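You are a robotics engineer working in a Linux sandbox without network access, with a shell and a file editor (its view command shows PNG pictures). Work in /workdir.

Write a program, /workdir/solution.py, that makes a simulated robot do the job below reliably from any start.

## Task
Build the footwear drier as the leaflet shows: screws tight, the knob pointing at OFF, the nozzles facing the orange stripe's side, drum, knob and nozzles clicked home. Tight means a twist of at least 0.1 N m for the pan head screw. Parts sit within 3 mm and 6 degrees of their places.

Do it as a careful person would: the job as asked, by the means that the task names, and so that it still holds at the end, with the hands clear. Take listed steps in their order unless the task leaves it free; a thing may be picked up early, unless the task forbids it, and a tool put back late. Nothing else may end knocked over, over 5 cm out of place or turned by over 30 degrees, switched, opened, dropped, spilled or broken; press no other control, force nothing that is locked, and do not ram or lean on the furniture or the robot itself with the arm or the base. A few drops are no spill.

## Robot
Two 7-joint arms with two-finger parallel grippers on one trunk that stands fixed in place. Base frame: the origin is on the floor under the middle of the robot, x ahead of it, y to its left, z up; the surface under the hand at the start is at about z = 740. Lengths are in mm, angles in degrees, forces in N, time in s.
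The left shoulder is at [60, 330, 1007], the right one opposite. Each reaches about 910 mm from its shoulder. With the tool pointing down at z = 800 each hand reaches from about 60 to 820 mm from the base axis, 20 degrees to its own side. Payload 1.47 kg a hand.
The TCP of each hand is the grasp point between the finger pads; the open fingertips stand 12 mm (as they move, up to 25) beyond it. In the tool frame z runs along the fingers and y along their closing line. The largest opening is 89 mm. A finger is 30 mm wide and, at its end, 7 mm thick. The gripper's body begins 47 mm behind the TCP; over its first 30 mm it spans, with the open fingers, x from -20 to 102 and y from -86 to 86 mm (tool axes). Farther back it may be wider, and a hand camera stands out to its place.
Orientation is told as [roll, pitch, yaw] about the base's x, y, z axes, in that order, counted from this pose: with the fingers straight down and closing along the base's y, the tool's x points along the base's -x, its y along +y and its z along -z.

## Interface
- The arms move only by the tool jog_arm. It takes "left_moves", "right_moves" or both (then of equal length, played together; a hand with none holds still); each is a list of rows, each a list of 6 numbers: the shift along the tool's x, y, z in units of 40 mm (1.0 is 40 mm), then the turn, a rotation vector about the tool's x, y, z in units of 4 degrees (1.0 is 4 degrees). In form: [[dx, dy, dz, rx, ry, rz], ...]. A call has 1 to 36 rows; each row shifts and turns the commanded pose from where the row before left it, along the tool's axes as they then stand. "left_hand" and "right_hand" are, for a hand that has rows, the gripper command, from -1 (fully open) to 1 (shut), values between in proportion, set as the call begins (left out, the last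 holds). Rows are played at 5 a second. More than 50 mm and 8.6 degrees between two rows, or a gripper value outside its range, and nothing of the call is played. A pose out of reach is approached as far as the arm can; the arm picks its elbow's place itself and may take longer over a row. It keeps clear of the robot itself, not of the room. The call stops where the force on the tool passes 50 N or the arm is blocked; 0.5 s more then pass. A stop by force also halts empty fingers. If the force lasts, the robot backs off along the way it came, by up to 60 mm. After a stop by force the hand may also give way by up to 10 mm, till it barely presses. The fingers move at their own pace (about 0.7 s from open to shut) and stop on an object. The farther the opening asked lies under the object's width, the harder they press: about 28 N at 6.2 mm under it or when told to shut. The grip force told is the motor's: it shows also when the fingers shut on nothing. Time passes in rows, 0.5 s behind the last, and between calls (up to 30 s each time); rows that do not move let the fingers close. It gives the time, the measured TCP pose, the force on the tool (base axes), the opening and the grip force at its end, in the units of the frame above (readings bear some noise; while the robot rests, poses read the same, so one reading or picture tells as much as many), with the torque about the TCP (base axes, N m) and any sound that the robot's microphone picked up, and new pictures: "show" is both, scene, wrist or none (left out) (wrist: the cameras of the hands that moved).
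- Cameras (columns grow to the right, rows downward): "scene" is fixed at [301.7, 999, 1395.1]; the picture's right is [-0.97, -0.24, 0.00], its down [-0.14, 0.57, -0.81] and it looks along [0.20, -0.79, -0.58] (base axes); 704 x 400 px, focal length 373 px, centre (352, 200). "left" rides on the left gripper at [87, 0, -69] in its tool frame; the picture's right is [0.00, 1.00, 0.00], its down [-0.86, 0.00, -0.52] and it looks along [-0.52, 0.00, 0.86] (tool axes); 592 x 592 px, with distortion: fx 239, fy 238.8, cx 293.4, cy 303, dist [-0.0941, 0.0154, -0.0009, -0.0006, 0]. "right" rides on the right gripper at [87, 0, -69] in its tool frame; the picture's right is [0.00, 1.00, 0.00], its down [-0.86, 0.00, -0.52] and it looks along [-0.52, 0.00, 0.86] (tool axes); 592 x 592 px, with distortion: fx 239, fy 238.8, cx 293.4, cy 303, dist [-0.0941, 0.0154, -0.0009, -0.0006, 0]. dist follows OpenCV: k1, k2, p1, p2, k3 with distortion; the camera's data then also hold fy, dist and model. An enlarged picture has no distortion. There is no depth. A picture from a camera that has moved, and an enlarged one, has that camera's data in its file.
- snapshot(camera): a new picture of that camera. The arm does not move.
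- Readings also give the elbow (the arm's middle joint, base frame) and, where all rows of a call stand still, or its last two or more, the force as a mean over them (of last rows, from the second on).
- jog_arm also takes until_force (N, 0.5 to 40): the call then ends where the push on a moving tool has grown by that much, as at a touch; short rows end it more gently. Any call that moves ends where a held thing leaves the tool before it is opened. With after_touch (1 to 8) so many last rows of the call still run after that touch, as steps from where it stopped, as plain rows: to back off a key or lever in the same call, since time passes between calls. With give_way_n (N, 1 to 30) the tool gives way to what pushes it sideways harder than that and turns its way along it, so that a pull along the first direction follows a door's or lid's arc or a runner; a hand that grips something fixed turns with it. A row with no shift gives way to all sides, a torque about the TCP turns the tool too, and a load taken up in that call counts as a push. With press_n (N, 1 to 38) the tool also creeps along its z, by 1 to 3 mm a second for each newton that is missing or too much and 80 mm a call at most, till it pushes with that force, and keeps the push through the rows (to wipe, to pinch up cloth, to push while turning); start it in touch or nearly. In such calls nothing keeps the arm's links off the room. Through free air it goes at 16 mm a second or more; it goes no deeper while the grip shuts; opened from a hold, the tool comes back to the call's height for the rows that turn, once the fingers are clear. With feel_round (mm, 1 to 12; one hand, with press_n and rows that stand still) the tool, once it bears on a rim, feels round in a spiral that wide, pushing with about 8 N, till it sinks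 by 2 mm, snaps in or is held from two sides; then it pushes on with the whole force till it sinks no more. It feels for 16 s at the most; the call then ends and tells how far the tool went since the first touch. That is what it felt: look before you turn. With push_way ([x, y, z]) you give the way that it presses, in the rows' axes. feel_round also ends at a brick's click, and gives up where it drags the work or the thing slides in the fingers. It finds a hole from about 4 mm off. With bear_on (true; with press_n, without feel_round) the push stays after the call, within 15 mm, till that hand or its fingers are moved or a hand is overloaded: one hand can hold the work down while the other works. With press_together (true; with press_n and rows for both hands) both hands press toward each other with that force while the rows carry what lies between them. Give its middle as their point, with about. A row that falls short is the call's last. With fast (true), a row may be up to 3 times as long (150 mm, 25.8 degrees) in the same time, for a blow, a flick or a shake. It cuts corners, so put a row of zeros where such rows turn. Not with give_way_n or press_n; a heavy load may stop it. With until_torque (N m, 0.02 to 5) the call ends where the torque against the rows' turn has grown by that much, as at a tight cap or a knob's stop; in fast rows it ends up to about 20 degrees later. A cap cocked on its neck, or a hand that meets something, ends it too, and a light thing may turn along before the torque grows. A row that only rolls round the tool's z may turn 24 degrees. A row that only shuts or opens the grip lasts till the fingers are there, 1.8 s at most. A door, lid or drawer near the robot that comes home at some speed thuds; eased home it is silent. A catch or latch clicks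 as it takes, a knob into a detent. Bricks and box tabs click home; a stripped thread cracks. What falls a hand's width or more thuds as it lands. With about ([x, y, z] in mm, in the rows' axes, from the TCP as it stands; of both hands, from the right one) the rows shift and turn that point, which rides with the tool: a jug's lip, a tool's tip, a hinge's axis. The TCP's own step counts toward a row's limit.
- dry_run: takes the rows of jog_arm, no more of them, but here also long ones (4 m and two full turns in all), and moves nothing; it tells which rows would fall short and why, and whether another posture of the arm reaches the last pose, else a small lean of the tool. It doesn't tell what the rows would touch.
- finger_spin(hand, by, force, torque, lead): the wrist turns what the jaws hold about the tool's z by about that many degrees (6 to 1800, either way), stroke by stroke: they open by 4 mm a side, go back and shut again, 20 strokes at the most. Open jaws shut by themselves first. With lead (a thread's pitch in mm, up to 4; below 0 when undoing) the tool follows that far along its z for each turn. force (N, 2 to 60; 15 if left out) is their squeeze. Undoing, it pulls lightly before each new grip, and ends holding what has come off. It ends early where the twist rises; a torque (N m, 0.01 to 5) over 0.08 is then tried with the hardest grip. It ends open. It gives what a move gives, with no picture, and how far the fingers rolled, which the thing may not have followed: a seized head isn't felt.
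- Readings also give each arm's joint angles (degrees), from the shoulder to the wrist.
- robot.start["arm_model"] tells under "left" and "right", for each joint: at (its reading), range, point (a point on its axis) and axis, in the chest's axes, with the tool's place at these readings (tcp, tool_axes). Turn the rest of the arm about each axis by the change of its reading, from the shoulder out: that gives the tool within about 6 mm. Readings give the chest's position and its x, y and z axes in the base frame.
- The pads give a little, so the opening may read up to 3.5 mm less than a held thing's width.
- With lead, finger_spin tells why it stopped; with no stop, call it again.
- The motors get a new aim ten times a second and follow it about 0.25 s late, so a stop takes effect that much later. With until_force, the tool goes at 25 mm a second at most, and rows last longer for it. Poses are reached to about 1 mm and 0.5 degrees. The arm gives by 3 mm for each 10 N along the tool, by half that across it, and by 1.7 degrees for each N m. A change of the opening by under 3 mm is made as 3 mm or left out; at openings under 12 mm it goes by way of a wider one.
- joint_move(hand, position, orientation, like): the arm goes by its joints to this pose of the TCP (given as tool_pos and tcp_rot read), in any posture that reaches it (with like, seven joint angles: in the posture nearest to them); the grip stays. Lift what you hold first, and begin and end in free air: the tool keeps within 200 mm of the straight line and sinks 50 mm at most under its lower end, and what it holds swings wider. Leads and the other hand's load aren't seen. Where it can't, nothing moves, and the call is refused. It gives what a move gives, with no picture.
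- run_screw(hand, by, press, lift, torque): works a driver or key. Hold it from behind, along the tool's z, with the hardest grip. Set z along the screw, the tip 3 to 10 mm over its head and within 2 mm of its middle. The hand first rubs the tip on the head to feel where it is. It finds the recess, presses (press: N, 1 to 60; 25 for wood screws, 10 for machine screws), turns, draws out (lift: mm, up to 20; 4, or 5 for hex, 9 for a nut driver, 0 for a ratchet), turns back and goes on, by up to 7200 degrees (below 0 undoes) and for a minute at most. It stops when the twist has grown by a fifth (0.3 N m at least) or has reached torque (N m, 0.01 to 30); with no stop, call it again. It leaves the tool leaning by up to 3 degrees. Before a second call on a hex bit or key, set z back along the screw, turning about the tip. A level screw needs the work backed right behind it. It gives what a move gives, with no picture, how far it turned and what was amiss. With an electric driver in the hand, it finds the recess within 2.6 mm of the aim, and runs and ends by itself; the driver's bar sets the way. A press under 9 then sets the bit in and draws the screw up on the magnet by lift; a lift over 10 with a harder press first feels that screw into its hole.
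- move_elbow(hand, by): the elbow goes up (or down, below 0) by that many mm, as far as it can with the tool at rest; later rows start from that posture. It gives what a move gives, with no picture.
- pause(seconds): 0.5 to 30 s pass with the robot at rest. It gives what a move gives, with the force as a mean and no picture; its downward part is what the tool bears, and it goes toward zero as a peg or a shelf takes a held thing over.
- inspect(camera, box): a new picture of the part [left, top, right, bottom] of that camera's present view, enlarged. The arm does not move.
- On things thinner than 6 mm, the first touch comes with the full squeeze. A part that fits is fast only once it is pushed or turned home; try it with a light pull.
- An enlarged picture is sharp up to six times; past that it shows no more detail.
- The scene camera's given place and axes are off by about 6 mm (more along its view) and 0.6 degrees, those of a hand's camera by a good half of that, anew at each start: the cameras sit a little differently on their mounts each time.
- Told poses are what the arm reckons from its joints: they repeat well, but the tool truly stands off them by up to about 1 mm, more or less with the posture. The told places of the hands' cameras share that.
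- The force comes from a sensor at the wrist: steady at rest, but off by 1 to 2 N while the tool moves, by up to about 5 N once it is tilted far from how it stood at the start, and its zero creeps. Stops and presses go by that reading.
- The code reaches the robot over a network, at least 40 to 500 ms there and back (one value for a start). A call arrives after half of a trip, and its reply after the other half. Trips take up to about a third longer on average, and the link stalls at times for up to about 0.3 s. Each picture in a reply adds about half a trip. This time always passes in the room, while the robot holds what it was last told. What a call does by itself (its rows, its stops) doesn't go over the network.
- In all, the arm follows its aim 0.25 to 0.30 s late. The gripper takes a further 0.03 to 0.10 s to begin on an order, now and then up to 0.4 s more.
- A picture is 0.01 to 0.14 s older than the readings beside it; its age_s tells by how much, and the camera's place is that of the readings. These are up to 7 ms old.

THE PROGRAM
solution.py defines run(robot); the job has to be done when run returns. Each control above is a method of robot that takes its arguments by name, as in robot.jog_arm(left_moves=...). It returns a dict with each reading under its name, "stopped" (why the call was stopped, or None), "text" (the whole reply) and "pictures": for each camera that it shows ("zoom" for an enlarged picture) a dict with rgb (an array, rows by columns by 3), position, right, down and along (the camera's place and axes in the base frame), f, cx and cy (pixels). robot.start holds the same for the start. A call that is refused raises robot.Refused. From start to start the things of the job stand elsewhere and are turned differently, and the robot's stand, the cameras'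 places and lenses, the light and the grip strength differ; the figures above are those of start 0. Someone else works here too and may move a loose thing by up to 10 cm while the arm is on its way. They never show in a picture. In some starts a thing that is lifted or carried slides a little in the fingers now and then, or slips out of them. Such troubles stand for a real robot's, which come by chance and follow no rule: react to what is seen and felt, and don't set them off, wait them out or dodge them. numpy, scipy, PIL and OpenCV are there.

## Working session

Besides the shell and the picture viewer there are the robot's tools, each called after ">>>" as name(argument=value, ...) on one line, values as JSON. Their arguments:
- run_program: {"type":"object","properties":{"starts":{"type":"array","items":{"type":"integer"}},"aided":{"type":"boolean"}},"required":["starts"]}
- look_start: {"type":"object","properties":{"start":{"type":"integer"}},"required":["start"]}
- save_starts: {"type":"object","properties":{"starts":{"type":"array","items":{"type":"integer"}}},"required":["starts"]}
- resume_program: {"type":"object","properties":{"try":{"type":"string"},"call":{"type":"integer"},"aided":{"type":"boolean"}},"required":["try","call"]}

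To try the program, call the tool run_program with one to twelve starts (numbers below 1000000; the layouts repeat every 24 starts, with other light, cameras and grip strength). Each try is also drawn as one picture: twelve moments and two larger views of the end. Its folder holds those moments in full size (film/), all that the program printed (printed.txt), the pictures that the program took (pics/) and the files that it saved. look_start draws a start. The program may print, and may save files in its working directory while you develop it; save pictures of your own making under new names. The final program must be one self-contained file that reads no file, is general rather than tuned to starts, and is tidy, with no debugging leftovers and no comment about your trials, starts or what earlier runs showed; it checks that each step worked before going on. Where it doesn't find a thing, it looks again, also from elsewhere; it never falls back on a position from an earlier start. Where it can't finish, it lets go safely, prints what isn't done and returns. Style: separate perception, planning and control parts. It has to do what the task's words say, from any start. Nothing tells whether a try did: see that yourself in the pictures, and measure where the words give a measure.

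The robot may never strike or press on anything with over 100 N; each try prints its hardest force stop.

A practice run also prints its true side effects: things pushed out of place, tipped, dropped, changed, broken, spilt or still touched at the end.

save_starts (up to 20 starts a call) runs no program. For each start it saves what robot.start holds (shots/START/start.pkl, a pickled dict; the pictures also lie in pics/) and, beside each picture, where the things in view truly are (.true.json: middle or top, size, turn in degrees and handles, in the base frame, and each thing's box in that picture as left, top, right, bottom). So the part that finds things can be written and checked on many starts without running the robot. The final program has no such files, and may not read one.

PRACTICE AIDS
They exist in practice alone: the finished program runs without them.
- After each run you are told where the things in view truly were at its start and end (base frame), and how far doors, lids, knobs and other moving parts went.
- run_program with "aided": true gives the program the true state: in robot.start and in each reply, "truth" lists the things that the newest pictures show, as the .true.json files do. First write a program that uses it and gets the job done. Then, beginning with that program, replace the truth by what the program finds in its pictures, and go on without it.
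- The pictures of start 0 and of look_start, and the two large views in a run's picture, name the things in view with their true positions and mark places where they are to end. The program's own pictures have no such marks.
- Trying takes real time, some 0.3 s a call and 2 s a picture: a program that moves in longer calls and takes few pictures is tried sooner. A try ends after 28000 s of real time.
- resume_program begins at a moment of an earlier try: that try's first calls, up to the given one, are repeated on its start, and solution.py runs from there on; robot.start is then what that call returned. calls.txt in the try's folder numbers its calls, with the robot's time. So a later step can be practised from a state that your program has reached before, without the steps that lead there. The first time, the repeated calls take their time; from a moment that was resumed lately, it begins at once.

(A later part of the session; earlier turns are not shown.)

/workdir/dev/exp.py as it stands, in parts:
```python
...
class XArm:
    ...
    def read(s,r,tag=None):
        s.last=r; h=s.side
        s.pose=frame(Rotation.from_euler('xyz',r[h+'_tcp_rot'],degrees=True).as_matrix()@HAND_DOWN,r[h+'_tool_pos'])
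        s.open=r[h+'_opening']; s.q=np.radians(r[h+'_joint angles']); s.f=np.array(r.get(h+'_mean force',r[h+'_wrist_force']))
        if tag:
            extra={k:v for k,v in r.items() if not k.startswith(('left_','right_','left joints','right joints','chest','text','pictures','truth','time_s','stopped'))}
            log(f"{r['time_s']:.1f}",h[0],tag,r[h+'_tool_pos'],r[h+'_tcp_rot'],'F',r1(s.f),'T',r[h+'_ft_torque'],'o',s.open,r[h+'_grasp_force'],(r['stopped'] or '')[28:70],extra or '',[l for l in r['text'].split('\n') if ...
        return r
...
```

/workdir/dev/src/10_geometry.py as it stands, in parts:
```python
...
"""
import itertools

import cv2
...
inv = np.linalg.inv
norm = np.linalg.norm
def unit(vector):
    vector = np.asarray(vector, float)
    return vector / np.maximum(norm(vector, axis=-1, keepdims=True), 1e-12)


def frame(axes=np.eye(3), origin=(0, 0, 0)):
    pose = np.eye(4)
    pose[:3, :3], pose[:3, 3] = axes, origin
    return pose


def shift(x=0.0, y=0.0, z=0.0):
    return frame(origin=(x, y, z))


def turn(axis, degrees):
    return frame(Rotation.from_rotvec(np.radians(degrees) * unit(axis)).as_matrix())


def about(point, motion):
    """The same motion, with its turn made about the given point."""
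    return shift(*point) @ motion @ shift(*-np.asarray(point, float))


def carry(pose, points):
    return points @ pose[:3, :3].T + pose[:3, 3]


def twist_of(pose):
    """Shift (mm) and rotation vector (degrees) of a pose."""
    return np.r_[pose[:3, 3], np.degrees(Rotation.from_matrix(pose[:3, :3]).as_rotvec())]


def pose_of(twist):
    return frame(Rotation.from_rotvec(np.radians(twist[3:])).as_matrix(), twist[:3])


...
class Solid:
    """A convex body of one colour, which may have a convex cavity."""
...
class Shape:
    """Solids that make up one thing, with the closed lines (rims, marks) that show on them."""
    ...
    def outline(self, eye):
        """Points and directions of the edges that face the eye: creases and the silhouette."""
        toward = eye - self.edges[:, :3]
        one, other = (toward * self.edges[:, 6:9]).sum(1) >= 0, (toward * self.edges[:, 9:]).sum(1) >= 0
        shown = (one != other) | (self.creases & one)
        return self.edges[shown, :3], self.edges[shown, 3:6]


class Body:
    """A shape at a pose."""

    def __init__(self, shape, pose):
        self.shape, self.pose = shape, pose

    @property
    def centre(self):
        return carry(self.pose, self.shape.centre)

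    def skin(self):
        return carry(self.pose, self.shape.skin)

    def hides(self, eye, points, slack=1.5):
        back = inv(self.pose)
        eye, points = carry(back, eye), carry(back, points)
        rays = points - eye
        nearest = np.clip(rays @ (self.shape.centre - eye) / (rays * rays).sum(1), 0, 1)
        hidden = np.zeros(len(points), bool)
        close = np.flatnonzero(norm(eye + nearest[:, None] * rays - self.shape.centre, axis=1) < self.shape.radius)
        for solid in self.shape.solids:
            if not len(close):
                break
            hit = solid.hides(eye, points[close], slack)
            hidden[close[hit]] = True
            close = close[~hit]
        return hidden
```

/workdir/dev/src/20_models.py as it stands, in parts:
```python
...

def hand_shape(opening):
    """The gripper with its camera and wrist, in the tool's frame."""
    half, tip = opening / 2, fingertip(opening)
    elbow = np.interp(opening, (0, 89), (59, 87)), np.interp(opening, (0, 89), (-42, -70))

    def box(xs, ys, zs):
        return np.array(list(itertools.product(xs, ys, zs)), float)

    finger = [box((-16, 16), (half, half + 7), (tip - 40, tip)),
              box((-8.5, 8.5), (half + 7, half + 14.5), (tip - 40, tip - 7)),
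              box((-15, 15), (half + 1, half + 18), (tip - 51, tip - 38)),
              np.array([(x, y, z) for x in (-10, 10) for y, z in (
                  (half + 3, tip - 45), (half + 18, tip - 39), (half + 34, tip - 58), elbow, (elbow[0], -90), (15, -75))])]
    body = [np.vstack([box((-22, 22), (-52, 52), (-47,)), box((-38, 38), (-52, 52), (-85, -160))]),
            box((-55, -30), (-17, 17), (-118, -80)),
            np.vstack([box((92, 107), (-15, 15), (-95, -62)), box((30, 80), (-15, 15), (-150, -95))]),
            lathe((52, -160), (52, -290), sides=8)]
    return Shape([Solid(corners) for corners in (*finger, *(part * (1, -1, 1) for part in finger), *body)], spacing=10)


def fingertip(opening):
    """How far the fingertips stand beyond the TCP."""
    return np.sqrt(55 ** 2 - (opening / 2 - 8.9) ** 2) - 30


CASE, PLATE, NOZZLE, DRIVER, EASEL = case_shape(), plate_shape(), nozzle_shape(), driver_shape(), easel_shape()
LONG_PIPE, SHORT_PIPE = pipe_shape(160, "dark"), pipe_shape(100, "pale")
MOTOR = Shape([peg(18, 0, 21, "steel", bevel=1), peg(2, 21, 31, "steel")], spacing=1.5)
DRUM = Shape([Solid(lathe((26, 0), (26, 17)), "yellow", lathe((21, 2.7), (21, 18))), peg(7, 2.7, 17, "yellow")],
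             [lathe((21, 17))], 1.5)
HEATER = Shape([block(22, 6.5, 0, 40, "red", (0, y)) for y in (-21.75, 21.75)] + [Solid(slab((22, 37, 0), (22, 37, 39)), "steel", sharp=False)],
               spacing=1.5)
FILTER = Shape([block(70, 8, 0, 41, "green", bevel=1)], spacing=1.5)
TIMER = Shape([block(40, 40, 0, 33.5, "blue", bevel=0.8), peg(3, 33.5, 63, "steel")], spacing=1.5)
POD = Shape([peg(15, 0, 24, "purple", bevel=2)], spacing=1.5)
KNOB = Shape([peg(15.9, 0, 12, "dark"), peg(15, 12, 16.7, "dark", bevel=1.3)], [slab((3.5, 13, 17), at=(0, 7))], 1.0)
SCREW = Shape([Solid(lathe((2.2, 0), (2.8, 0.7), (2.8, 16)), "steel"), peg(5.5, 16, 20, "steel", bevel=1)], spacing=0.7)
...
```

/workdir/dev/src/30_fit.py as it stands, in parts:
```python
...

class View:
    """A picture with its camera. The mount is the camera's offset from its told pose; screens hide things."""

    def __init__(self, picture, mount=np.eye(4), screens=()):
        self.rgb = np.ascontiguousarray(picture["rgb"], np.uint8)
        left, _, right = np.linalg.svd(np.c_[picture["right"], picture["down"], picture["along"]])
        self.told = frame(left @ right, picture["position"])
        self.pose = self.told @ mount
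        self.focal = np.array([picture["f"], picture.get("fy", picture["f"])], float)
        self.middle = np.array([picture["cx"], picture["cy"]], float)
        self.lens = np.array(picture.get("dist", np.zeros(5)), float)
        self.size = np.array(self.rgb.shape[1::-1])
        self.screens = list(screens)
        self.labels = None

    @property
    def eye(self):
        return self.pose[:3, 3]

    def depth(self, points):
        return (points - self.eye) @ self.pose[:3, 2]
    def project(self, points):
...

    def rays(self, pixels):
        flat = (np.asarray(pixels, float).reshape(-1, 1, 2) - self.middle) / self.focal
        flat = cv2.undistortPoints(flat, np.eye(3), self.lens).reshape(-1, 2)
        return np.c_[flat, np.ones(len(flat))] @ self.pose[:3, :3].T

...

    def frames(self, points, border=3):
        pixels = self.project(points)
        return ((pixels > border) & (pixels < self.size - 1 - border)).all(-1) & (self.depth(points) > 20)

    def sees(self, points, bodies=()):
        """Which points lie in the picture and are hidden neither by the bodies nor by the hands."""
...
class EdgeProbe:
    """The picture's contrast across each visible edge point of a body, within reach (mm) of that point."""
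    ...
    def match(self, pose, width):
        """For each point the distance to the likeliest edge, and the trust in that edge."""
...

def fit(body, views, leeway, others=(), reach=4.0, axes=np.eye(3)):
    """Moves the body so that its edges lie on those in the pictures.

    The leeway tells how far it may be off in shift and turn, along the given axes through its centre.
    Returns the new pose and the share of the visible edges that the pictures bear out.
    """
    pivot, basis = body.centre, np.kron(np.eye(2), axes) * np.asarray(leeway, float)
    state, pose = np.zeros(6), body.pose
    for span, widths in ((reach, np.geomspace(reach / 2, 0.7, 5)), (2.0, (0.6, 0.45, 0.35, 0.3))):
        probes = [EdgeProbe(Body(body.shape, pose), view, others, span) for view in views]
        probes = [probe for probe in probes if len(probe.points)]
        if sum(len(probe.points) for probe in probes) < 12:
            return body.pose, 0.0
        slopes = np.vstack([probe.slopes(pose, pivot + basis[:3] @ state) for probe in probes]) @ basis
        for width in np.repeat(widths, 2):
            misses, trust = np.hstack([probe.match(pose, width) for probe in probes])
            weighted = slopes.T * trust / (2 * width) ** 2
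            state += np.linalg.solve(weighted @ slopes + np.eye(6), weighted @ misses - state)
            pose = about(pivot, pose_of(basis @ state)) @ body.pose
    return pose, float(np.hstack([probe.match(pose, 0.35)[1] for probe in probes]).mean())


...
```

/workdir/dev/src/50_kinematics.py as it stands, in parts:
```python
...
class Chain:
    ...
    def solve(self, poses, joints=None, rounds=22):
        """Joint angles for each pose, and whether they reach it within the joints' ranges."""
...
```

View /tmp/v.png

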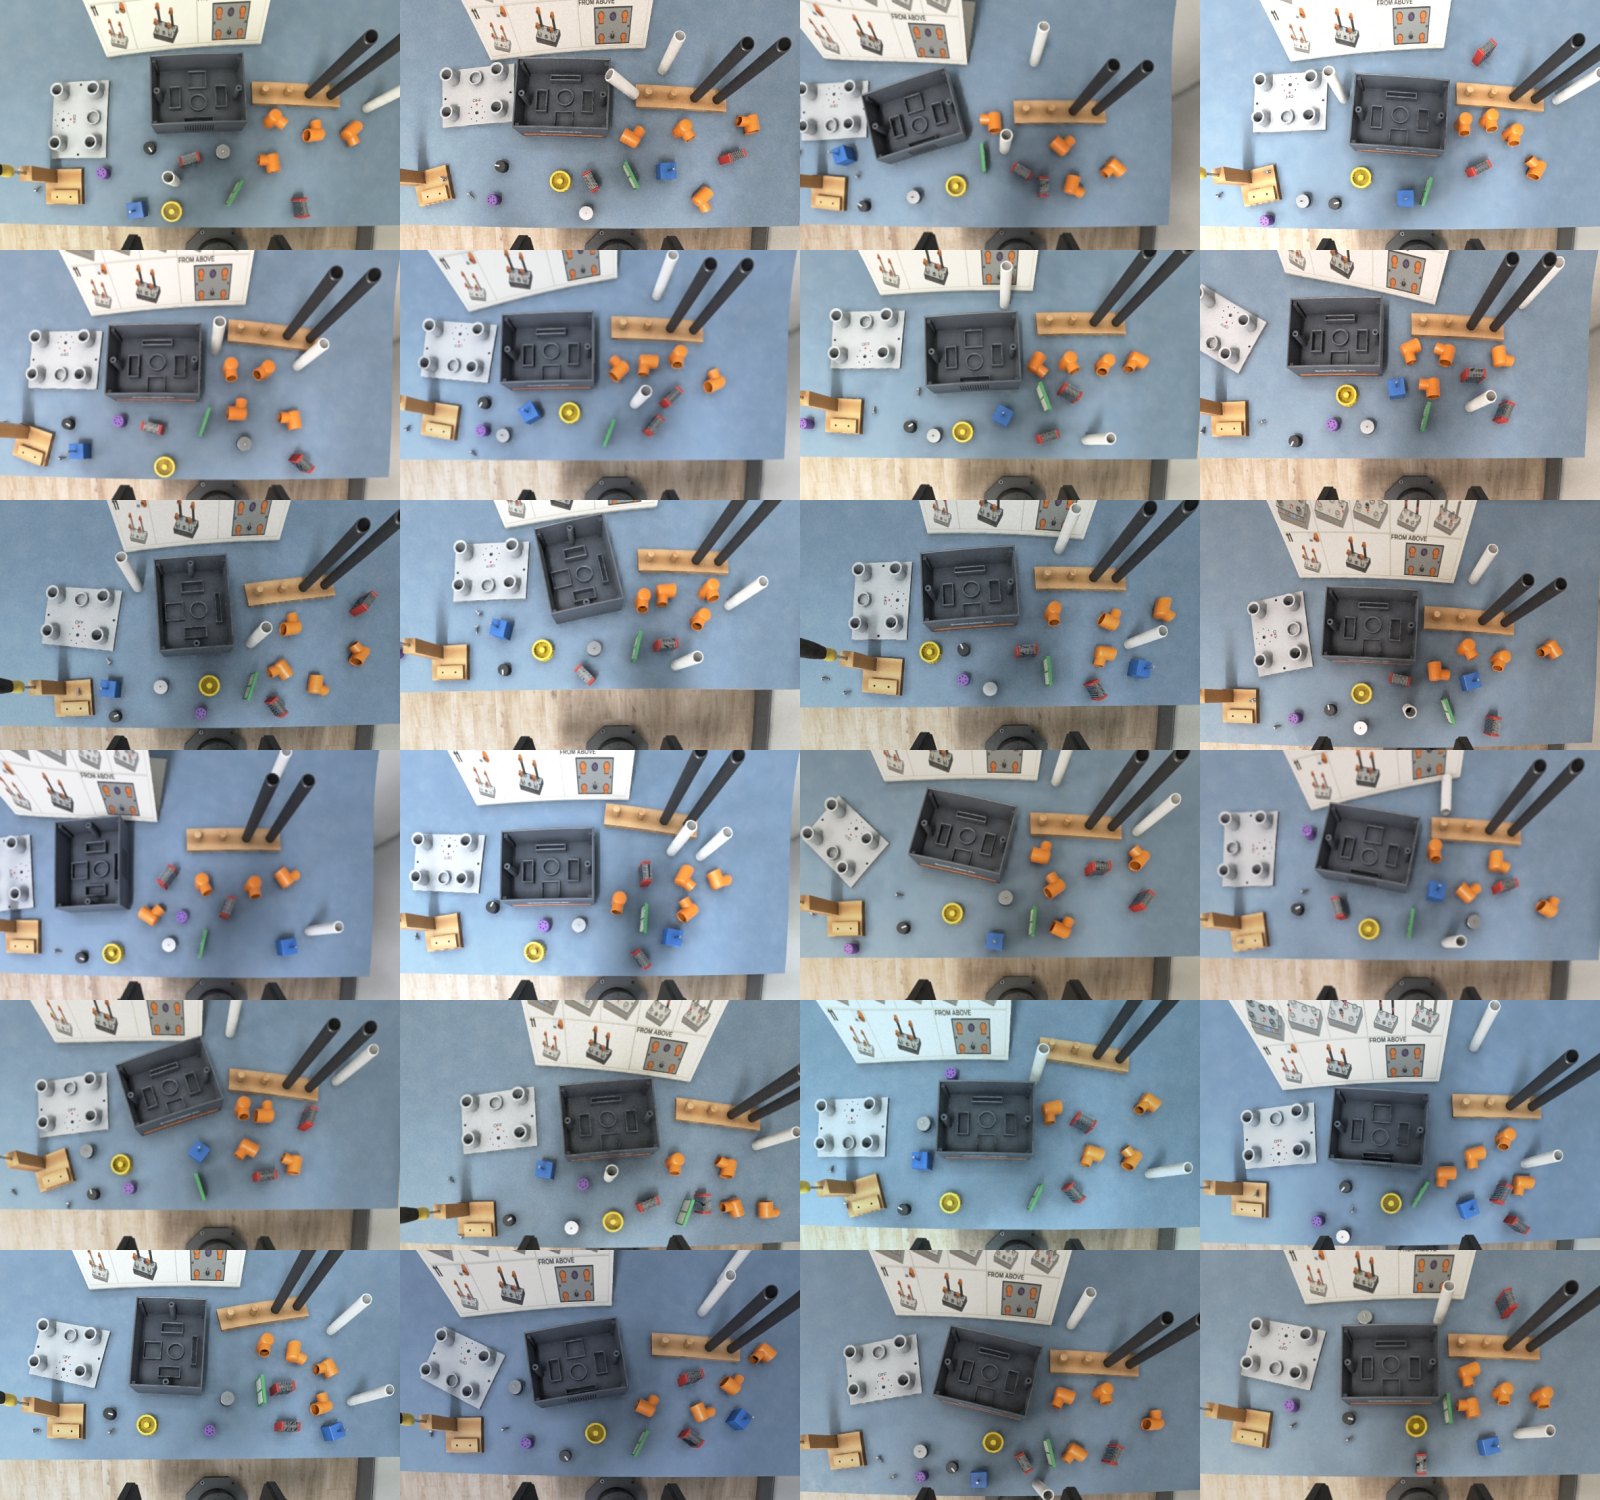

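```bash
cd /workdir && python3 - <<'E'
import re
s=open('dev/src/30_fit.py').read()
# view with explicit pose
a=s.index('class View:'); b=s.index('    @property\n    def eye')
s=s[:a]+'''class View:
    """A picture with its camera's pose, and the bodies (the hand) that screen parts of it."""

    def __init__(self, picture, pose, screens=()):
        self.rgb = np.ascontiguousarray(picture["rgb"], np.uint8)
        self.pose, self.screens = pose, list(screens)
        self.focal = np.array([picture["f"], picture.get("fy", picture["f"])], float)
        self.middle = np.array([picture["cx"], picture["cy"]], float)
        self.lens = np.array(picture.get("dist", np.zeros(5)), float)
        self.size = np.array(self.rgb.shape[1::-1])
        self.labels = None

'''+s[b:]
a=s.index('    def rays(self'); b=s.index('    def frames(')
s=s[:a]+s[b:]
a=s.index('def fit(body')
s=s[:a].rstrip()+'''

    def scores(self, offsets, width):
        """For rows of offsets: how well the moved points lie on edges, summed over the points."""
        spread = np.maximum(width * self.scale / self.step, 1.0)[:, None]
        near = self.peaks.copy()
        for ticks in range(1, 7):
            fade = np.exp(-0.5 * (ticks / spread) ** 2)
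            near[:, ticks:] = np.maximum(near[:, ticks:], self.peaks[:, :-ticks] * fade)
            near[:, :-ticks] = np.maximum(near[:, :-ticks], self.peaks[:, ticks:] * fade)
        ticks = np.clip(np.rint(offsets * self.scale / self.step) + self.SAMPLES, 0, 2 * self.SAMPLES).astype(int)
        return near[np.arange(len(near)), ticks].sum(1)


GUESSES = np.vstack([np.zeros(6), np.random.default_rng(0).normal(size=(1500, 6))])


def fit(body, views, leeway, others=(), axes=np.eye(3), pivot=None, blur=0.3):
    """Moves the body so that its edges lie on those in the pictures.

    The leeway tells how far it may be off in shift and turn, along the given axes through the pivot; the blur,
    how truly the shape is drawn (mm). Returns the new pose and the share of its edges that the pictures bear out.
    """
    pivot = body.centre if pivot is None else pivot
    leeway = np.asarray(leeway, float)
    basis = np.kron(np.eye(2), axes) * leeway
    stray = max(*leeway[:3], np.radians(leeway[3:].max()) * body.shape.radius)
    state, pose = np.zeros(6), body.pose
    for reach, widths in ((max(2.5 * stray, 2.0), np.geomspace(max(stray / 3, 0.6), 0.6, 3)), (2.0, (0.5, 0.4, 0.3))):
        probes = [EdgeProbe(Body(body.shape, pose), view, others, reach) for view in views]
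        probes = [probe for probe in probes if len(probe.points)]
        count = sum(len(probe.points) for probe in probes)
        if count < 12:
            return body.pose, 0.0
        slopes = [probe.slopes(pose, pivot + basis[:3] @ state) @ basis for probe in probes]
        if pose is body.pose:
            scores = sum(probe.scores(GUESSES @ slope.T, widths[0]) for probe, slope in zip(probes, slopes))
            state = GUESSES[np.argmax(scores / count - 0.004 * (GUESSES ** 2).sum(1))].copy()
        slopes = np.vstack(slopes)
        for width in np.repeat(widths, 3):
            pose = about(pivot, pose_of(basis @ state)) @ body.pose
            misses, trust = np.hstack([probe.match(pose, width) for probe in probes])
            weighted = slopes.T * trust * min(1.0, 25 / count) / blur ** 2
            state += np.linalg.solve(weighted @ slopes + np.eye(6), weighted @ misses - state)
        pose = about(pivot, pose_of(basis @ state)) @ body.pose
    return pose, float(np.hstack([probe.match(pose, 0.35)[1] for probe in probes]).mean())
'''
open('dev/src/30_fit.py','w').write(s)

s=open('dev/src/20_models.py').read()
a=s.index('def hand_shape'); b=s.index('def fingertip')
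s=s[:a]+'''def box(xs, ys, zs):
    return np.array(list(itertools.product(xs, ys, zs)), float)


def both_sides(*parts):
    return [Solid(corners * (1, side, 1)) for corners in parts for side in (1, -1)]


def finger_shape(opening):
    """The fingers' ends as the hand's camera sees them, in the tool's frame."""
    half, tip = opening / 2, fingertip(opening) - 2.4
    return Shape(both_sides(box((-15.6, 15.6), (half + 1.7, half + 7), (tip - 37.6, tip)),
                            box((-14.7, 14.7), (half - 0.1, half + 1.7), (tip - 37, tip - 0.6)),
                            box((-7.4, 7.4), (half + 7, half + 12.9), (tip - 37.6, tip - 8.8))), spacing=1.0)


@functools.cache
def hand_shape(opening):
    """The room that the gripper takes, in the tool's frame: finger ends, their links, and the body."""
    half, tip = opening / 2, fingertip(opening)
    knee = np.interp(opening, (0, 89), (59, 87)), np.interp(opening, (0, 89), (-42, -70))
    link = (half + 3, tip - 45), (half + 18, tip - 39), (half + 34, tip - 58), knee, (knee[0], -90), (15, -75)
    fingers = both_sides(box((-15.6, 15.6), (half, half + 7), (tip - 40, tip)),
                         box((-8.5, 8.5), (half + 7, half + 14.5), (tip - 40, tip - 7)),
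                         box((-15, 15), (half + 1, half + 18), (tip - 51, tip - 38)),
                         np.array([(x, y, z) for x in (-10, 10) for y, z in link]))
    body = np.vstack([box((-22, 22), (-52, 52), (-47,)), box((-38, 38), (-52, 52), (-85, -160))])
    return Shape(fingers + [Solid(body)], spacing=10)


'''+s[b:]
open('dev/src/20_models.py','w').write(s)
s=open('dev/src/10_geometry.py').read()
s=s.replace('import itertools\n','import functools\nimport itertools\n')
open('dev/src/10_geometry.py','w').write(s)
E
cat > dev/load.py <<'E'
import os
os.environ['OPENBLAS_NUM_THREADS']='1'
import glob,pickle,sys,time
def source(upto='99'):
    return [f for f in sorted(glob.glob('/workdir/dev/src/*.py')) if os.path.basename(f)[:2]<=upto]
def load(g,upto='99'):
    for f in source(upto): exec(compile(open(f).read(),f,'exec'),g)
def survey(n):
    import cv2
    d=pickle.load(open(f'/workdir/data/survey{n}.pkl','rb'))
    for v in d['views']+d['fingers']: v['rgb']=cv2.imdecode(v['rgb'],1)
    T={}
    for t in d['truth']: T[(t['name'],round(t['centre'][0]/8),round(t['centre'][1]/8))]=t
    d['truth']=list(T.values())
    return d
def r1(x,n=1):
    import numpy as np
    return np.round(np.asarray(x,float),n).tolist()
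E
cat > /tmp/cal.py <<'E'
import sys; sys.path.insert(0,'/workdir/dev')
from load import *
load(globals(),'30')
print(fingertip(88.8),fingertip(0))
def told(p):
    l,_,r=np.linalg.svd(np.c_[p['right'],p['down'],p['along']]); return frame(l@r,p['position'])
for n in map(int,sys.argv[1:]):
    d=survey(n); out=[]
    for side,pics in (('left',d['fingers'][:2]),('right',d['fingers'][2:])):
        nom=inv(pics[0]['tool'])@told(pics[0]); o=pics[0]['opening']
        full=[v for v in d['views'] if v['side']==side]
        F=finger_shape(o); t=time.time()
        vs=[View(p,nom) for p in pics]
        P,s=fit(Body(F,np.eye(4)),vs+[View(p,nom) for p in full],[4,4,4,.35,.35,.35],pivot=nom[:3,3],blur=.15)
        P,s=fit(Body(F,P),vs,[1,1,1,.35,.35,.35],pivot=nom[:3,3],blur=.15)
        mount=inv(P)@nom
        out.append((r1(twist_of(inv(nom)@mount),2),round(s,2)))
        if side=='left':
            vs=[View(p,p['tool']@mount,[Body(hand_shape(89),p['tool'])]) for p in full]
            for name,shape in (('drier case',CASE),('socket plate',PLATE)):
                t=[t for t in d['truth'] if t['name']==name][0]; p0=shift(*t['centre'][:2],740)@turn(Z,t['yaw'])
                q,s=fit(Body(shape,p0),vs,[3,3,3,.01,.01,1])
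                out.append((r1(q[:3,3]-p0[:3,3]),round(s,2)))
    print(n,*out)
E
python3 /tmp/cal.py 0 1 2 3 4 5 6 7 8 9 10 11
```

```text
12.008927622589937 24.275132427291233
0 ([-6.13, 1.63, -0.75, 0.15, 0.05, -0.42], 0.51) ([2.5, 1.7, -0.2], 0.64) ([2.4, 1.4, 1.4], 0.74) ([2.38, -1.84, -3.44, 0.2, 0.06, -0.2], 0.53)
1 ([0.82, 2.16, 1.16, 0.26, -0.21, -0.51], 0.55) ([1.6, 2.1, -1.4], 0.7) ([0.0, 3.1, 1.1], 0.75) ([-2.18, 1.76, 1.77, 0.12, 0.33, 0.21], 0.56)
2 ([0.36, 2.34, -6.11, 0.19, -0.1, -0.32], 0.46) ([-0.2, 1.6, -2.6], 0.61) ([0.0, 1.6, 0.7], 0.69) ([1.3, 2.41, 4.57, 0.17, 0.28, 0.32], 0.55)
3 ([-1.18, -0.5, 0.24, 0.38, -0.25, -0.17], 0.55) ([1.0, 1.6, -1.1], 0.7) ([0.1, 2.6, 1.0], 0.76) ([1.83, 3.86, -11.03, -0.1, 0.01, 0.26], 0.6)
4 ([-0.79, 1.98, 3.69, 0.27, -0.23, -0.33], 0.5) ([-2.9, 0.8, -1.1], 0.61) ([-4.2, -0.2, 0.3], 0.71) ([-2.72, -0.98, -0.95, 0.0, -0.06, -0.06], 0.59)
5 ([-0.28, -2.75, -3.03, 0.26, -0.13, -0.45], 0.48) ([2.3, 3.8, -2.5], 0.6) ([0.8, 3.9, 1.9], 0.66) ([1.52, 2.03, -3.3, 0.13, 0.05, -0.18], 0.55)
6 ([0.9, 0.79, -3.36, 0.16, -0.14, -0.62], 0.5) ([3.1, 3.4, -1.5], 0.66) ([0.5, 4.7, 3.0], 0.71) ([-3.4, 0.56, 1.47, 0.06, -0.1, 0.17], 0.58)
7 ([-2.43, 1.23, 0.72, 0.25, -0.1, -0.22], 0.53) ([1.4, 4.4, -0.3], 0.67) ([-0.0, 5.4, 3.7], 0.71) ([0.54, 1.81, -5.56, -0.11, 0.04, -0.02], 0.56)
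8 ([2.58, 0.9, 2.01, 0.04, 0.04, -0.21], 0.54) ([2.3, 1.8, -1.4], 0.66) ([1.3, 2.8, 0.8], 0.71) ([-2.82, 2.01, 6.34, -0.01, -0.1, 0.1], 0.58)
9 ([0.51, 0.67, -0.85, 0.17, -0.19, -0.13], 0.52) ([4.3, 3.4, 1.3], 0.62) ([1.0, 3.6, 2.7], 0.65) ([-0.08, 1.21, -4.85, -0.07, 0.15, 0.27], 0.6)
10 ([-1.36, 3.26, 1.82, 0.04, -0.16, -0.45], 0.53) ([5.2, 5.4, -0.8], 0.61) ([3.6, 5.3, 1.2], 0.59) ([-1.51, -0.04, -5.93, -0.03, 0.3, 0.04], 0.57)
11 ([3.92, -0.24, -5.16, 0.27, -0.18, -0.53], 0.53) ([-0.3, 4.3, -3.3], 0.67) ([-1.9, 5.6, 0.9], 0.71) ([2.36, 0.45, 3.31, 0.2, 0.06, -0.16], 0.57)
```

```bash
cd /workdir && cat >> dev/load.py <<'E'
def overlay(view,bodies,colour=(255,0,0),scale=1,img=None,others=()):
    import cv2,numpy as np
    if img is None: img=cv2.resize(view.rgb,None,fx=scale,fy=scale,interpolation=cv2.INTER_CUBIC)
    for b in bodies:
        e=np.linalg.inv(b.pose)@np.r_[view.eye,1]
        p,_=b.shape.outline(e[:3]); w=p@b.pose[:3,:3].T+b.pose[:3,3]
        w=w[view.sees(w,[b,*others])]
        for u,v in (view.project(w)+.5)*scale-.5: cv2.circle(img,(int(round(u*4)),int(round(v*4))),3,colour,-1,cv2.LINE_AA,2)
    return img
def save(ims,cols,name='/tmp/v.png'):
    import numpy as np
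    from PIL import Image
    ims=list(ims)
    while len(ims)%cols: ims.append(np.zeros_like(ims[0]))
    Image.fromarray(np.vstack([np.hstack(ims[i:i+cols]) for i in range(0,len(ims),cols)])).save(name)
E
cat > /tmp/cal2.py <<'E'
import sys; sys.path.insert(0,'/workdir/dev')
from load import *
load(globals(),'30')
def told(p):
    l,_,r=np.linalg.svd(np.c_[p['right'],p['down'],p['along']]); return frame(l@r,p['position'])
d=survey(1); pics=d['fingers'][:2]
nom=inv(pics[0]['tool'])@told(pics[0]); o=pics[0]['opening']; F=finger_shape(o)
vs=[View(p,nom) for p in pics]
P,s=fit(Body(F,np.eye(4)),vs,[4,4,4,.01,.01,.01],pivot=nom[:3,3],blur=.15)
print(twist_of(P),s)
for v in vs: v.rgb=(255*(v.rgb/255.)**.5).astype(np.uint8)
save([overlay(v,[Body(F,P)],scale=2)[100:900,330:800] if i==0 else overlay(v,[Body(F,P)],scale=2)[100:900,330:800] for i,v in enumerate(vs)],2)
E
python3 /tmp/cal2.py
```

```text
[ 2.70524262e+00 -6.28501419e-01 -2.20276330e-01 -5.37687332e-05
 -7.93875813e-05 -1.72852933e-04] 0.5229830715312106
```

View /tmp/v.png

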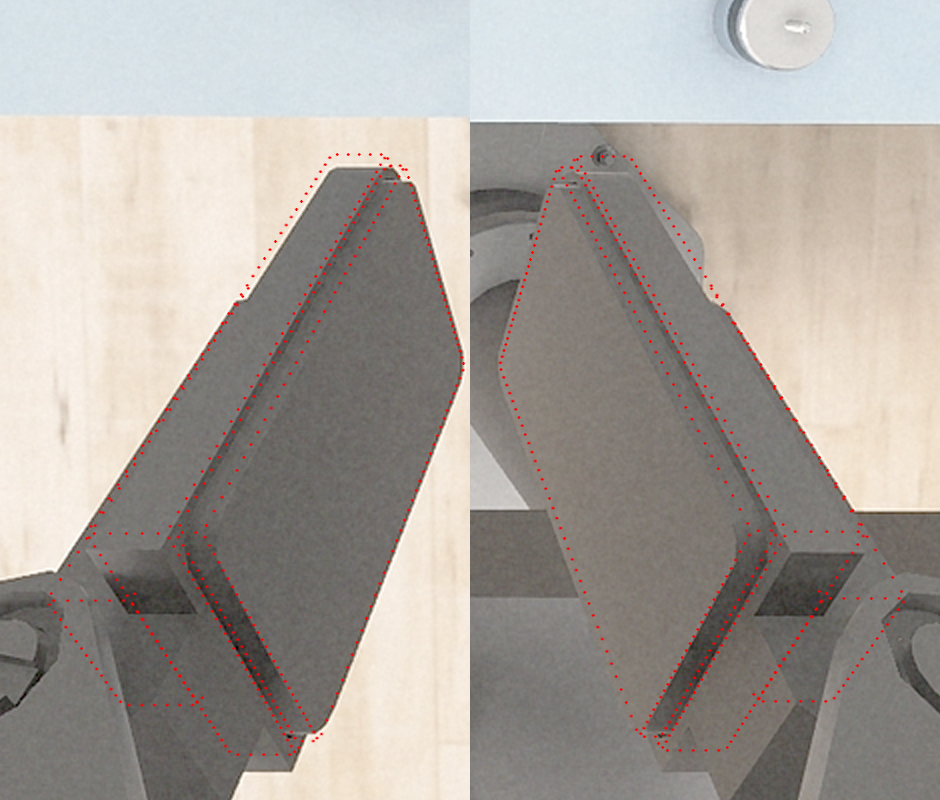

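```bash
cd /workdir && cat >> dev/src/30_fit.py <<'E'


def fit_tilt(body, views, pivot):
    """The turn of a camera, about a point in its own frame, that makes its views of a standing body agree."""
    leeway = np.array([6, 6, 1.0, 1e-3, 1e-3, 2, 0.4, 0.4, 0.4])
    state, pose, cameras = np.zeros(9), body.pose, [view.pose for view in views]
    for reach, widths in ((6.0, (2.5, 1.5, 1.0)), (3.0, (1.0, 0.7, 0.5))):
        probes = [EdgeProbe(Body(body.shape, pose), view, (), reach) for view in views]
        slopes = np.vstack([np.c_[probe.slopes(pose, body.centre),
                                  -probe.slopes(pose, carry(view.pose, pivot))[:, 3:] @ view.pose[:3, :3]]
                            for probe, view in zip(probes, views)]) * leeway
        for width in np.repeat(widths, 3):
            misses, trust = np.hstack([probe.match(pose, width) for probe in probes])
            weighted = slopes.T * trust * min(1.0, 200 / len(trust)) / 0.4 ** 2
            state += np.linalg.solve(weighted @ slopes + np.eye(9), weighted @ misses - state)
            pose = about(body.centre, pose_of((state * leeway)[:6])) @ body.pose
            tilt = about(pivot, pose_of(np.r_[0, 0, 0, (state * leeway)[6:]]))
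            for view, camera in zip(views, cameras):
                view.pose = camera @ tilt
    return tilt, pose
E
cat > /tmp/cal.py <<'E'
import sys; sys.path.insert(0,'/workdir/dev')
from load import *
load(globals(),'30')
def told(p):
    l,_,r=np.linalg.svd(np.c_[p['right'],p['down'],p['along']]); return frame(l@r,p['position'])
res={}
for n in range(24):
    d=survey(n); out=[]
    side,pics='left',d['fingers'][:2]
    nom=inv(pics[0]['tool'])@told(pics[0]); o=pics[0]['opening']
    full=[v for v in d['views'] if v['side']==side]
    F=finger_shape(o)
    vs=[View(p,nom) for p in pics]
    P,s=fit(Body(F,np.eye(4)),vs+[View(p,nom) for p in full],[4,4,4,.01,.01,.01],pivot=nom[:3,3],blur=.15)
    mount0=inv(P)@nom
    for name,shape in (('socket plate',PLATE),('drier case',CASE)):
        vs=[View(p,p['tool']@mount0,[Body(hand_shape(89),p['tool'])]) for p in full]
        t=[t for t in d['truth'] if t['name']==name][0]; p0=shift(*t['centre'][:2],740)@turn(Z,t['yaw'])
        tilt,q=fit_tilt(Body(shape,p0),vs,inv(mount0)[:3,3])
        mount=mount0@tilt
        q,s=fit(Body(shape,q),vs,[3,3,3,.01,.01,1])
        out+=[r1(twist_of(tilt)[3:],2),r1(q[:3,3]-p0[:3,3]),round(s,2)]
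    res[n]=(nom,mount,q[:3,3]-p0[:3,3])
    print(n,*out)
pickle.dump(res,open('/tmp/mounts.pkl','wb'))
E
python3 /tmp/cal.py
```

```text
0 [-0.27, 0.06, -0.32] [-0.0, 0.9, 0.2] 0.78 [-0.27, -0.2, -0.37] [-0.1, 2.5, -2.8] 0.66
1 [0.14, -0.02, -0.28] [-0.4, 1.1, 0.1] 0.79 [-0.09, -0.07, -0.28] [-1.0, 0.6, -1.6] 0.71
2 [-0.03, 0.21, -0.41] [-0.9, -0.4, -2.0] 0.73 [0.09, 0.14, -0.44] [0.1, -0.2, -3.2] 0.63
3 [0.38, -0.02, -0.06] [0.3, 0.5, 0.8] 0.77 [0.26, -0.1, -0.09] [-0.2, 0.4, -0.6] 0.71
4 [0.62, -0.25, -0.13] [-1.8, -0.9, 1.5] 0.74 [0.27, -0.46, -0.14] [-3.1, 1.8, -1.3] 0.62
5 [-0.13, 0.21, -0.15] [-1.4, 0.4, -1.0] 0.73 [-0.03, 0.08, -0.08] [-1.0, 0.7, -2.8] 0.62
6 [-0.23, 0.23, -0.31] [-1.6, 0.9, 0.3] 0.79 [-0.46, 0.12, -0.27] [-2.1, 0.8, -2.3] 0.69
7 [0.13, -0.33, -0.01] [0.2, 5.4, 2.0] 0.67 [-0.27, 0.2, 0.07] [-1.9, 1.2, -1.3] 0.7
8 [-0.21, 0.22, 0.08] [0.1, 0.7, -0.1] 0.79 [-0.36, 0.06, 0.04] [-1.1, 0.9, -2.4] 0.69
9 [-0.37, -0.14, 0.27] [-1.7, 1.2, -0.2] 0.78 [-0.3, -0.36, 0.17] [0.1, 2.8, -2.0] 0.66
10 [-0.48, 0.16, 0.21] [-1.0, 1.3, 0.3] 0.8 [-0.54, 0.1, 0.23] [-0.8, 1.6, -1.2] 0.7
11 [0.5, 0.37, -0.23] [-0.3, 1.2, -0.1] 0.81 [0.14, 0.21, -0.18] [-2.2, 1.1, -2.5] 0.71
12 [0.1, 0.11, -0.41] [-0.1, -0.5, -0.8] 0.76 [0.04, 0.12, -0.46] [-0.3, -0.5, -2.3] 0.61
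13 [-0.25, -0.06, 0.04] [-1.5, 0.4, -0.5] 0.78 [-0.2, -0.06, 0.06] [-0.7, 0.4, -1.7] 0.69
14 [0.06, -0.09, -0.07] [-0.4, 2.7, 1.3] 0.75 [-0.1, -0.19, -0.11] [0.0, 2.4, -1.0] 0.66
15 [0.23, 0.05, -0.51] [-0.3, 1.0, 0.2] 0.72 [0.2, -0.03, -0.5] [0.3, 1.4, -3.4] 0.61
16 [-0.02, -0.0, 0.01] [-1.7, 0.7, -0.2] 0.74 [0.13, -0.15, -0.02] [0.2, 1.2, -1.7] 0.62
17 [0.49, 0.01, 0.08] [-1.6, -0.6, 0.5] 0.78 [0.19, -0.28, 0.03] [-2.8, 1.0, -2.7] 0.66
18 [0.31, -0.01, -0.25] [-1.5, 0.7, -0.3] 0.79 [0.07, -0.18, -0.2] [-2.1, 1.2, -2.8] 0.68
19 [-0.16, -0.04, 0.42] [-0.6, 0.1, -0.2] 0.8 [-0.24, -0.14, 0.44] [-1.4, 0.6, -1.9] 0.7
20 [-0.0, 0.14, 0.37] [-1.1, 1.0, -0.6] 0.81 [-0.09, 0.08, 0.4] [-1.3, 0.7, -2.1] 0.74
21 [-0.17, -0.25, -0.66] [-1.5, 0.6, 0.7] 0.8 [-0.32, -0.54, -0.69] [-1.4, 1.7, -1.2] 0.69
22 [-0.15, -0.01, 0.21] [-0.5, 0.1, 0.7] 0.8 [-0.32, -0.16, 0.2] [-0.5, 1.3, -1.8] 0.68
23 [-0.48, -0.44, 0.01] [-1.4, 0.8, 1.0] 0.78 [-0.54, -0.53, 0.01] [-1.2, 0.9, -0.4] 0.69
```

```bash
cd /workdir && cat > /tmp/cal3.py <<'E'
import sys; sys.path.insert(0,'/workdir/dev')
from load import *
load(globals(),'30')
from scipy.optimize import least_squares
M=pickle.load(open('/tmp/mounts.pkl','rb'))
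names='a ptip pbase th b tip base out rib ribout'.split()
p0=np.array([14.7,9.0,-27.4,1.7,14.9,9.3,-27.6,7,7.4,12.9])
def wires(p,h,s):
    a,ptip,pbase,th,b,tip,base,out,rib,ribout=p
    L=[((-a,h,ptip-2),(-a,h,pbase+2)),((-a+2,h,ptip),(a-2,h,ptip)),((-a+2,h,pbase),(a-4,h,pbase)),
       ((b,h+2.6,tip),(b,h+out-.8,tip)),((b,h+out,tip-1),(b,h+out,tip-8)),((rib,h+ribout,-6),(rib,h+ribout,-22)),((-10,h+th,base),(10,h+th,base))]
    P=[];D=[];I=[]
    for i,(u,v) in enumerate(L):
        u,v=np.array(u)*(1,s,1),np.array(v)*(1,s,1)
        for t in np.linspace(0,1,10): P.append(u+t*(v-u)); D.append(unit(v-u)); I.append(i)
    return np.array(P),np.array(D),np.array(I)
data=[]
for n in range(24):
    d=survey(n)
    for pic,s in zip(d['fingers'][:2],(-1,1)): data.append((n,View(pic,M[n][1].copy()),s,pic['opening']/2))
x=np.r_[p0,np.zeros(72)]
for it,reach in enumerate((7,5,3)):
    obs=[]
    for n,v,s,h in data:
        P,D,I=wires(x[:10],h,s); P=P+x[10+3*n:13+3*n]
        px=v.project(P); al=unit(v.project(P+.1*D)-px); ac=al[:,::-1]*(1,-1)
        im=cv2.GaussianBlur(v.rgb.astype(np.float32),(0,0),.8); t=np.arange(-reach,reach+.01,.25)
        line=(px[:,None]+t[None,:,None]*ac[:,None]).astype(np.float32)
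        c=sum(cv2.remap(im,line[...,0]+np.float32(k*al[:,0:1]),line[...,1]+np.float32(k*al[:,1:2]),cv2.INTER_LINEAR) for k in(-2,0,2))/3
        g=norm(c[:,4:]-c[:,:-4],axis=2); k=g.argmax(1); ok=(g.max(1)>8)&(k>0)&(k<g.shape[1]-1)
        obs.append((px+t[2:-2][k][:,None]*ac,ac,ok))
    def res(x):
        r=[]
        for (n,v,s,h),(q,ac,ok) in zip(data,obs):
            P,_,_=wires(x[:10],h,s); r.append(((v.project(P+x[10+3*n:13+3*n])-q)*ac).sum(1)*ok)
        return np.r_[np.concatenate(r),(x[:10]-p0)*[.3,30,.3,3,.3,.3,.3,10,10,.3],x[10:]*.05]
    sol=least_squares(res,x,loss='soft_l1',f_scale=.5,max_nfev=6); x=sol.x
    print(dict(zip(names,r1(x[:10],2))),'shift mean',r1(x[10:].reshape(-1,3).mean(0),2),'sd',r1(x[10:].reshape(-1,3).std(0),2))
    r=sol.fun[:48*70].reshape(48,7,10); ok=np.array([o[2] for o in obs]).reshape(48,7,10)
    print([(round(float(np.median(abs(r[:,i][ok[:,i]]))),2),round(float(ok[:,i].mean()),2)) for i in range(7)])
print('mount offsets mean',r1(np.mean([M[n][1][:3,3]-x[10+3*n:13+3*n]-M[n][0][:3,3] for n in M],0),2),'nominal',r1(np.mean([M[n][0][:3,3] for n in M],0),2))
print('scene err',r1(np.mean([M[n][2] for n in M],0),2))
E
time python3 /tmp/cal3.py
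```

```text
{'a': 15.17, 'ptip': 9.49, 'pbase': -27.43, 'th': 1.78, 'b': 14.69, 'tip': 9.0, 'base': -27.68, 'out': 7.14, 'rib': 7.73, 'ribout': 13.36} shift mean [-0.01, 0.12, 0.01] sd [0.07, 0.06, 0.05]
[(0.74, 0.74), (0.95, 0.87), (0.27, 0.79), (0.73, 0.93), (0.58, 0.88), (0.72, 0.94), (1.07, 0.91)]
{'a': 15.46, 'ptip': 9.73, 'pbase': -27.4, 'th': 1.84, 'b': 14.69, 'tip': 8.97, 'base': -27.76, 'out': 7.16, 'rib': 7.73, 'ribout': 13.36} shift mean [-0.03, 0.15, 0.01] sd [0.17, 0.08, 0.11]
[(0.27, 0.74), (0.65, 0.81), (0.21, 0.73), (0.45, 0.93), (0.35, 0.89), (0.49, 0.96), (0.29, 0.89)]
{'a': 15.53, 'ptip': 9.82, 'pbase': -27.41, 'th': 1.85, 'b': 14.77, 'tip': 8.83, 'base': -27.77, 'out': 7.07, 'rib': 7.56, 'ribout': 13.46} shift mean [-0.02, 0.17, 0.05] sd [0.31, 0.12, 0.23]
[(0.2, 0.73), (0.48, 0.74), (0.24, 0.75), (0.31, 0.89), (0.2, 0.86), (0.32, 0.93), (0.18, 0.87)]
mount offsets mean [-0.45, -0.21, -1.16] nominal [86.74, -0.04, -69.57]
scene err [-1.03, 1.1, -1.96]
real	0m25.788s
user	0m25.087s
sys	0m0.168s
```

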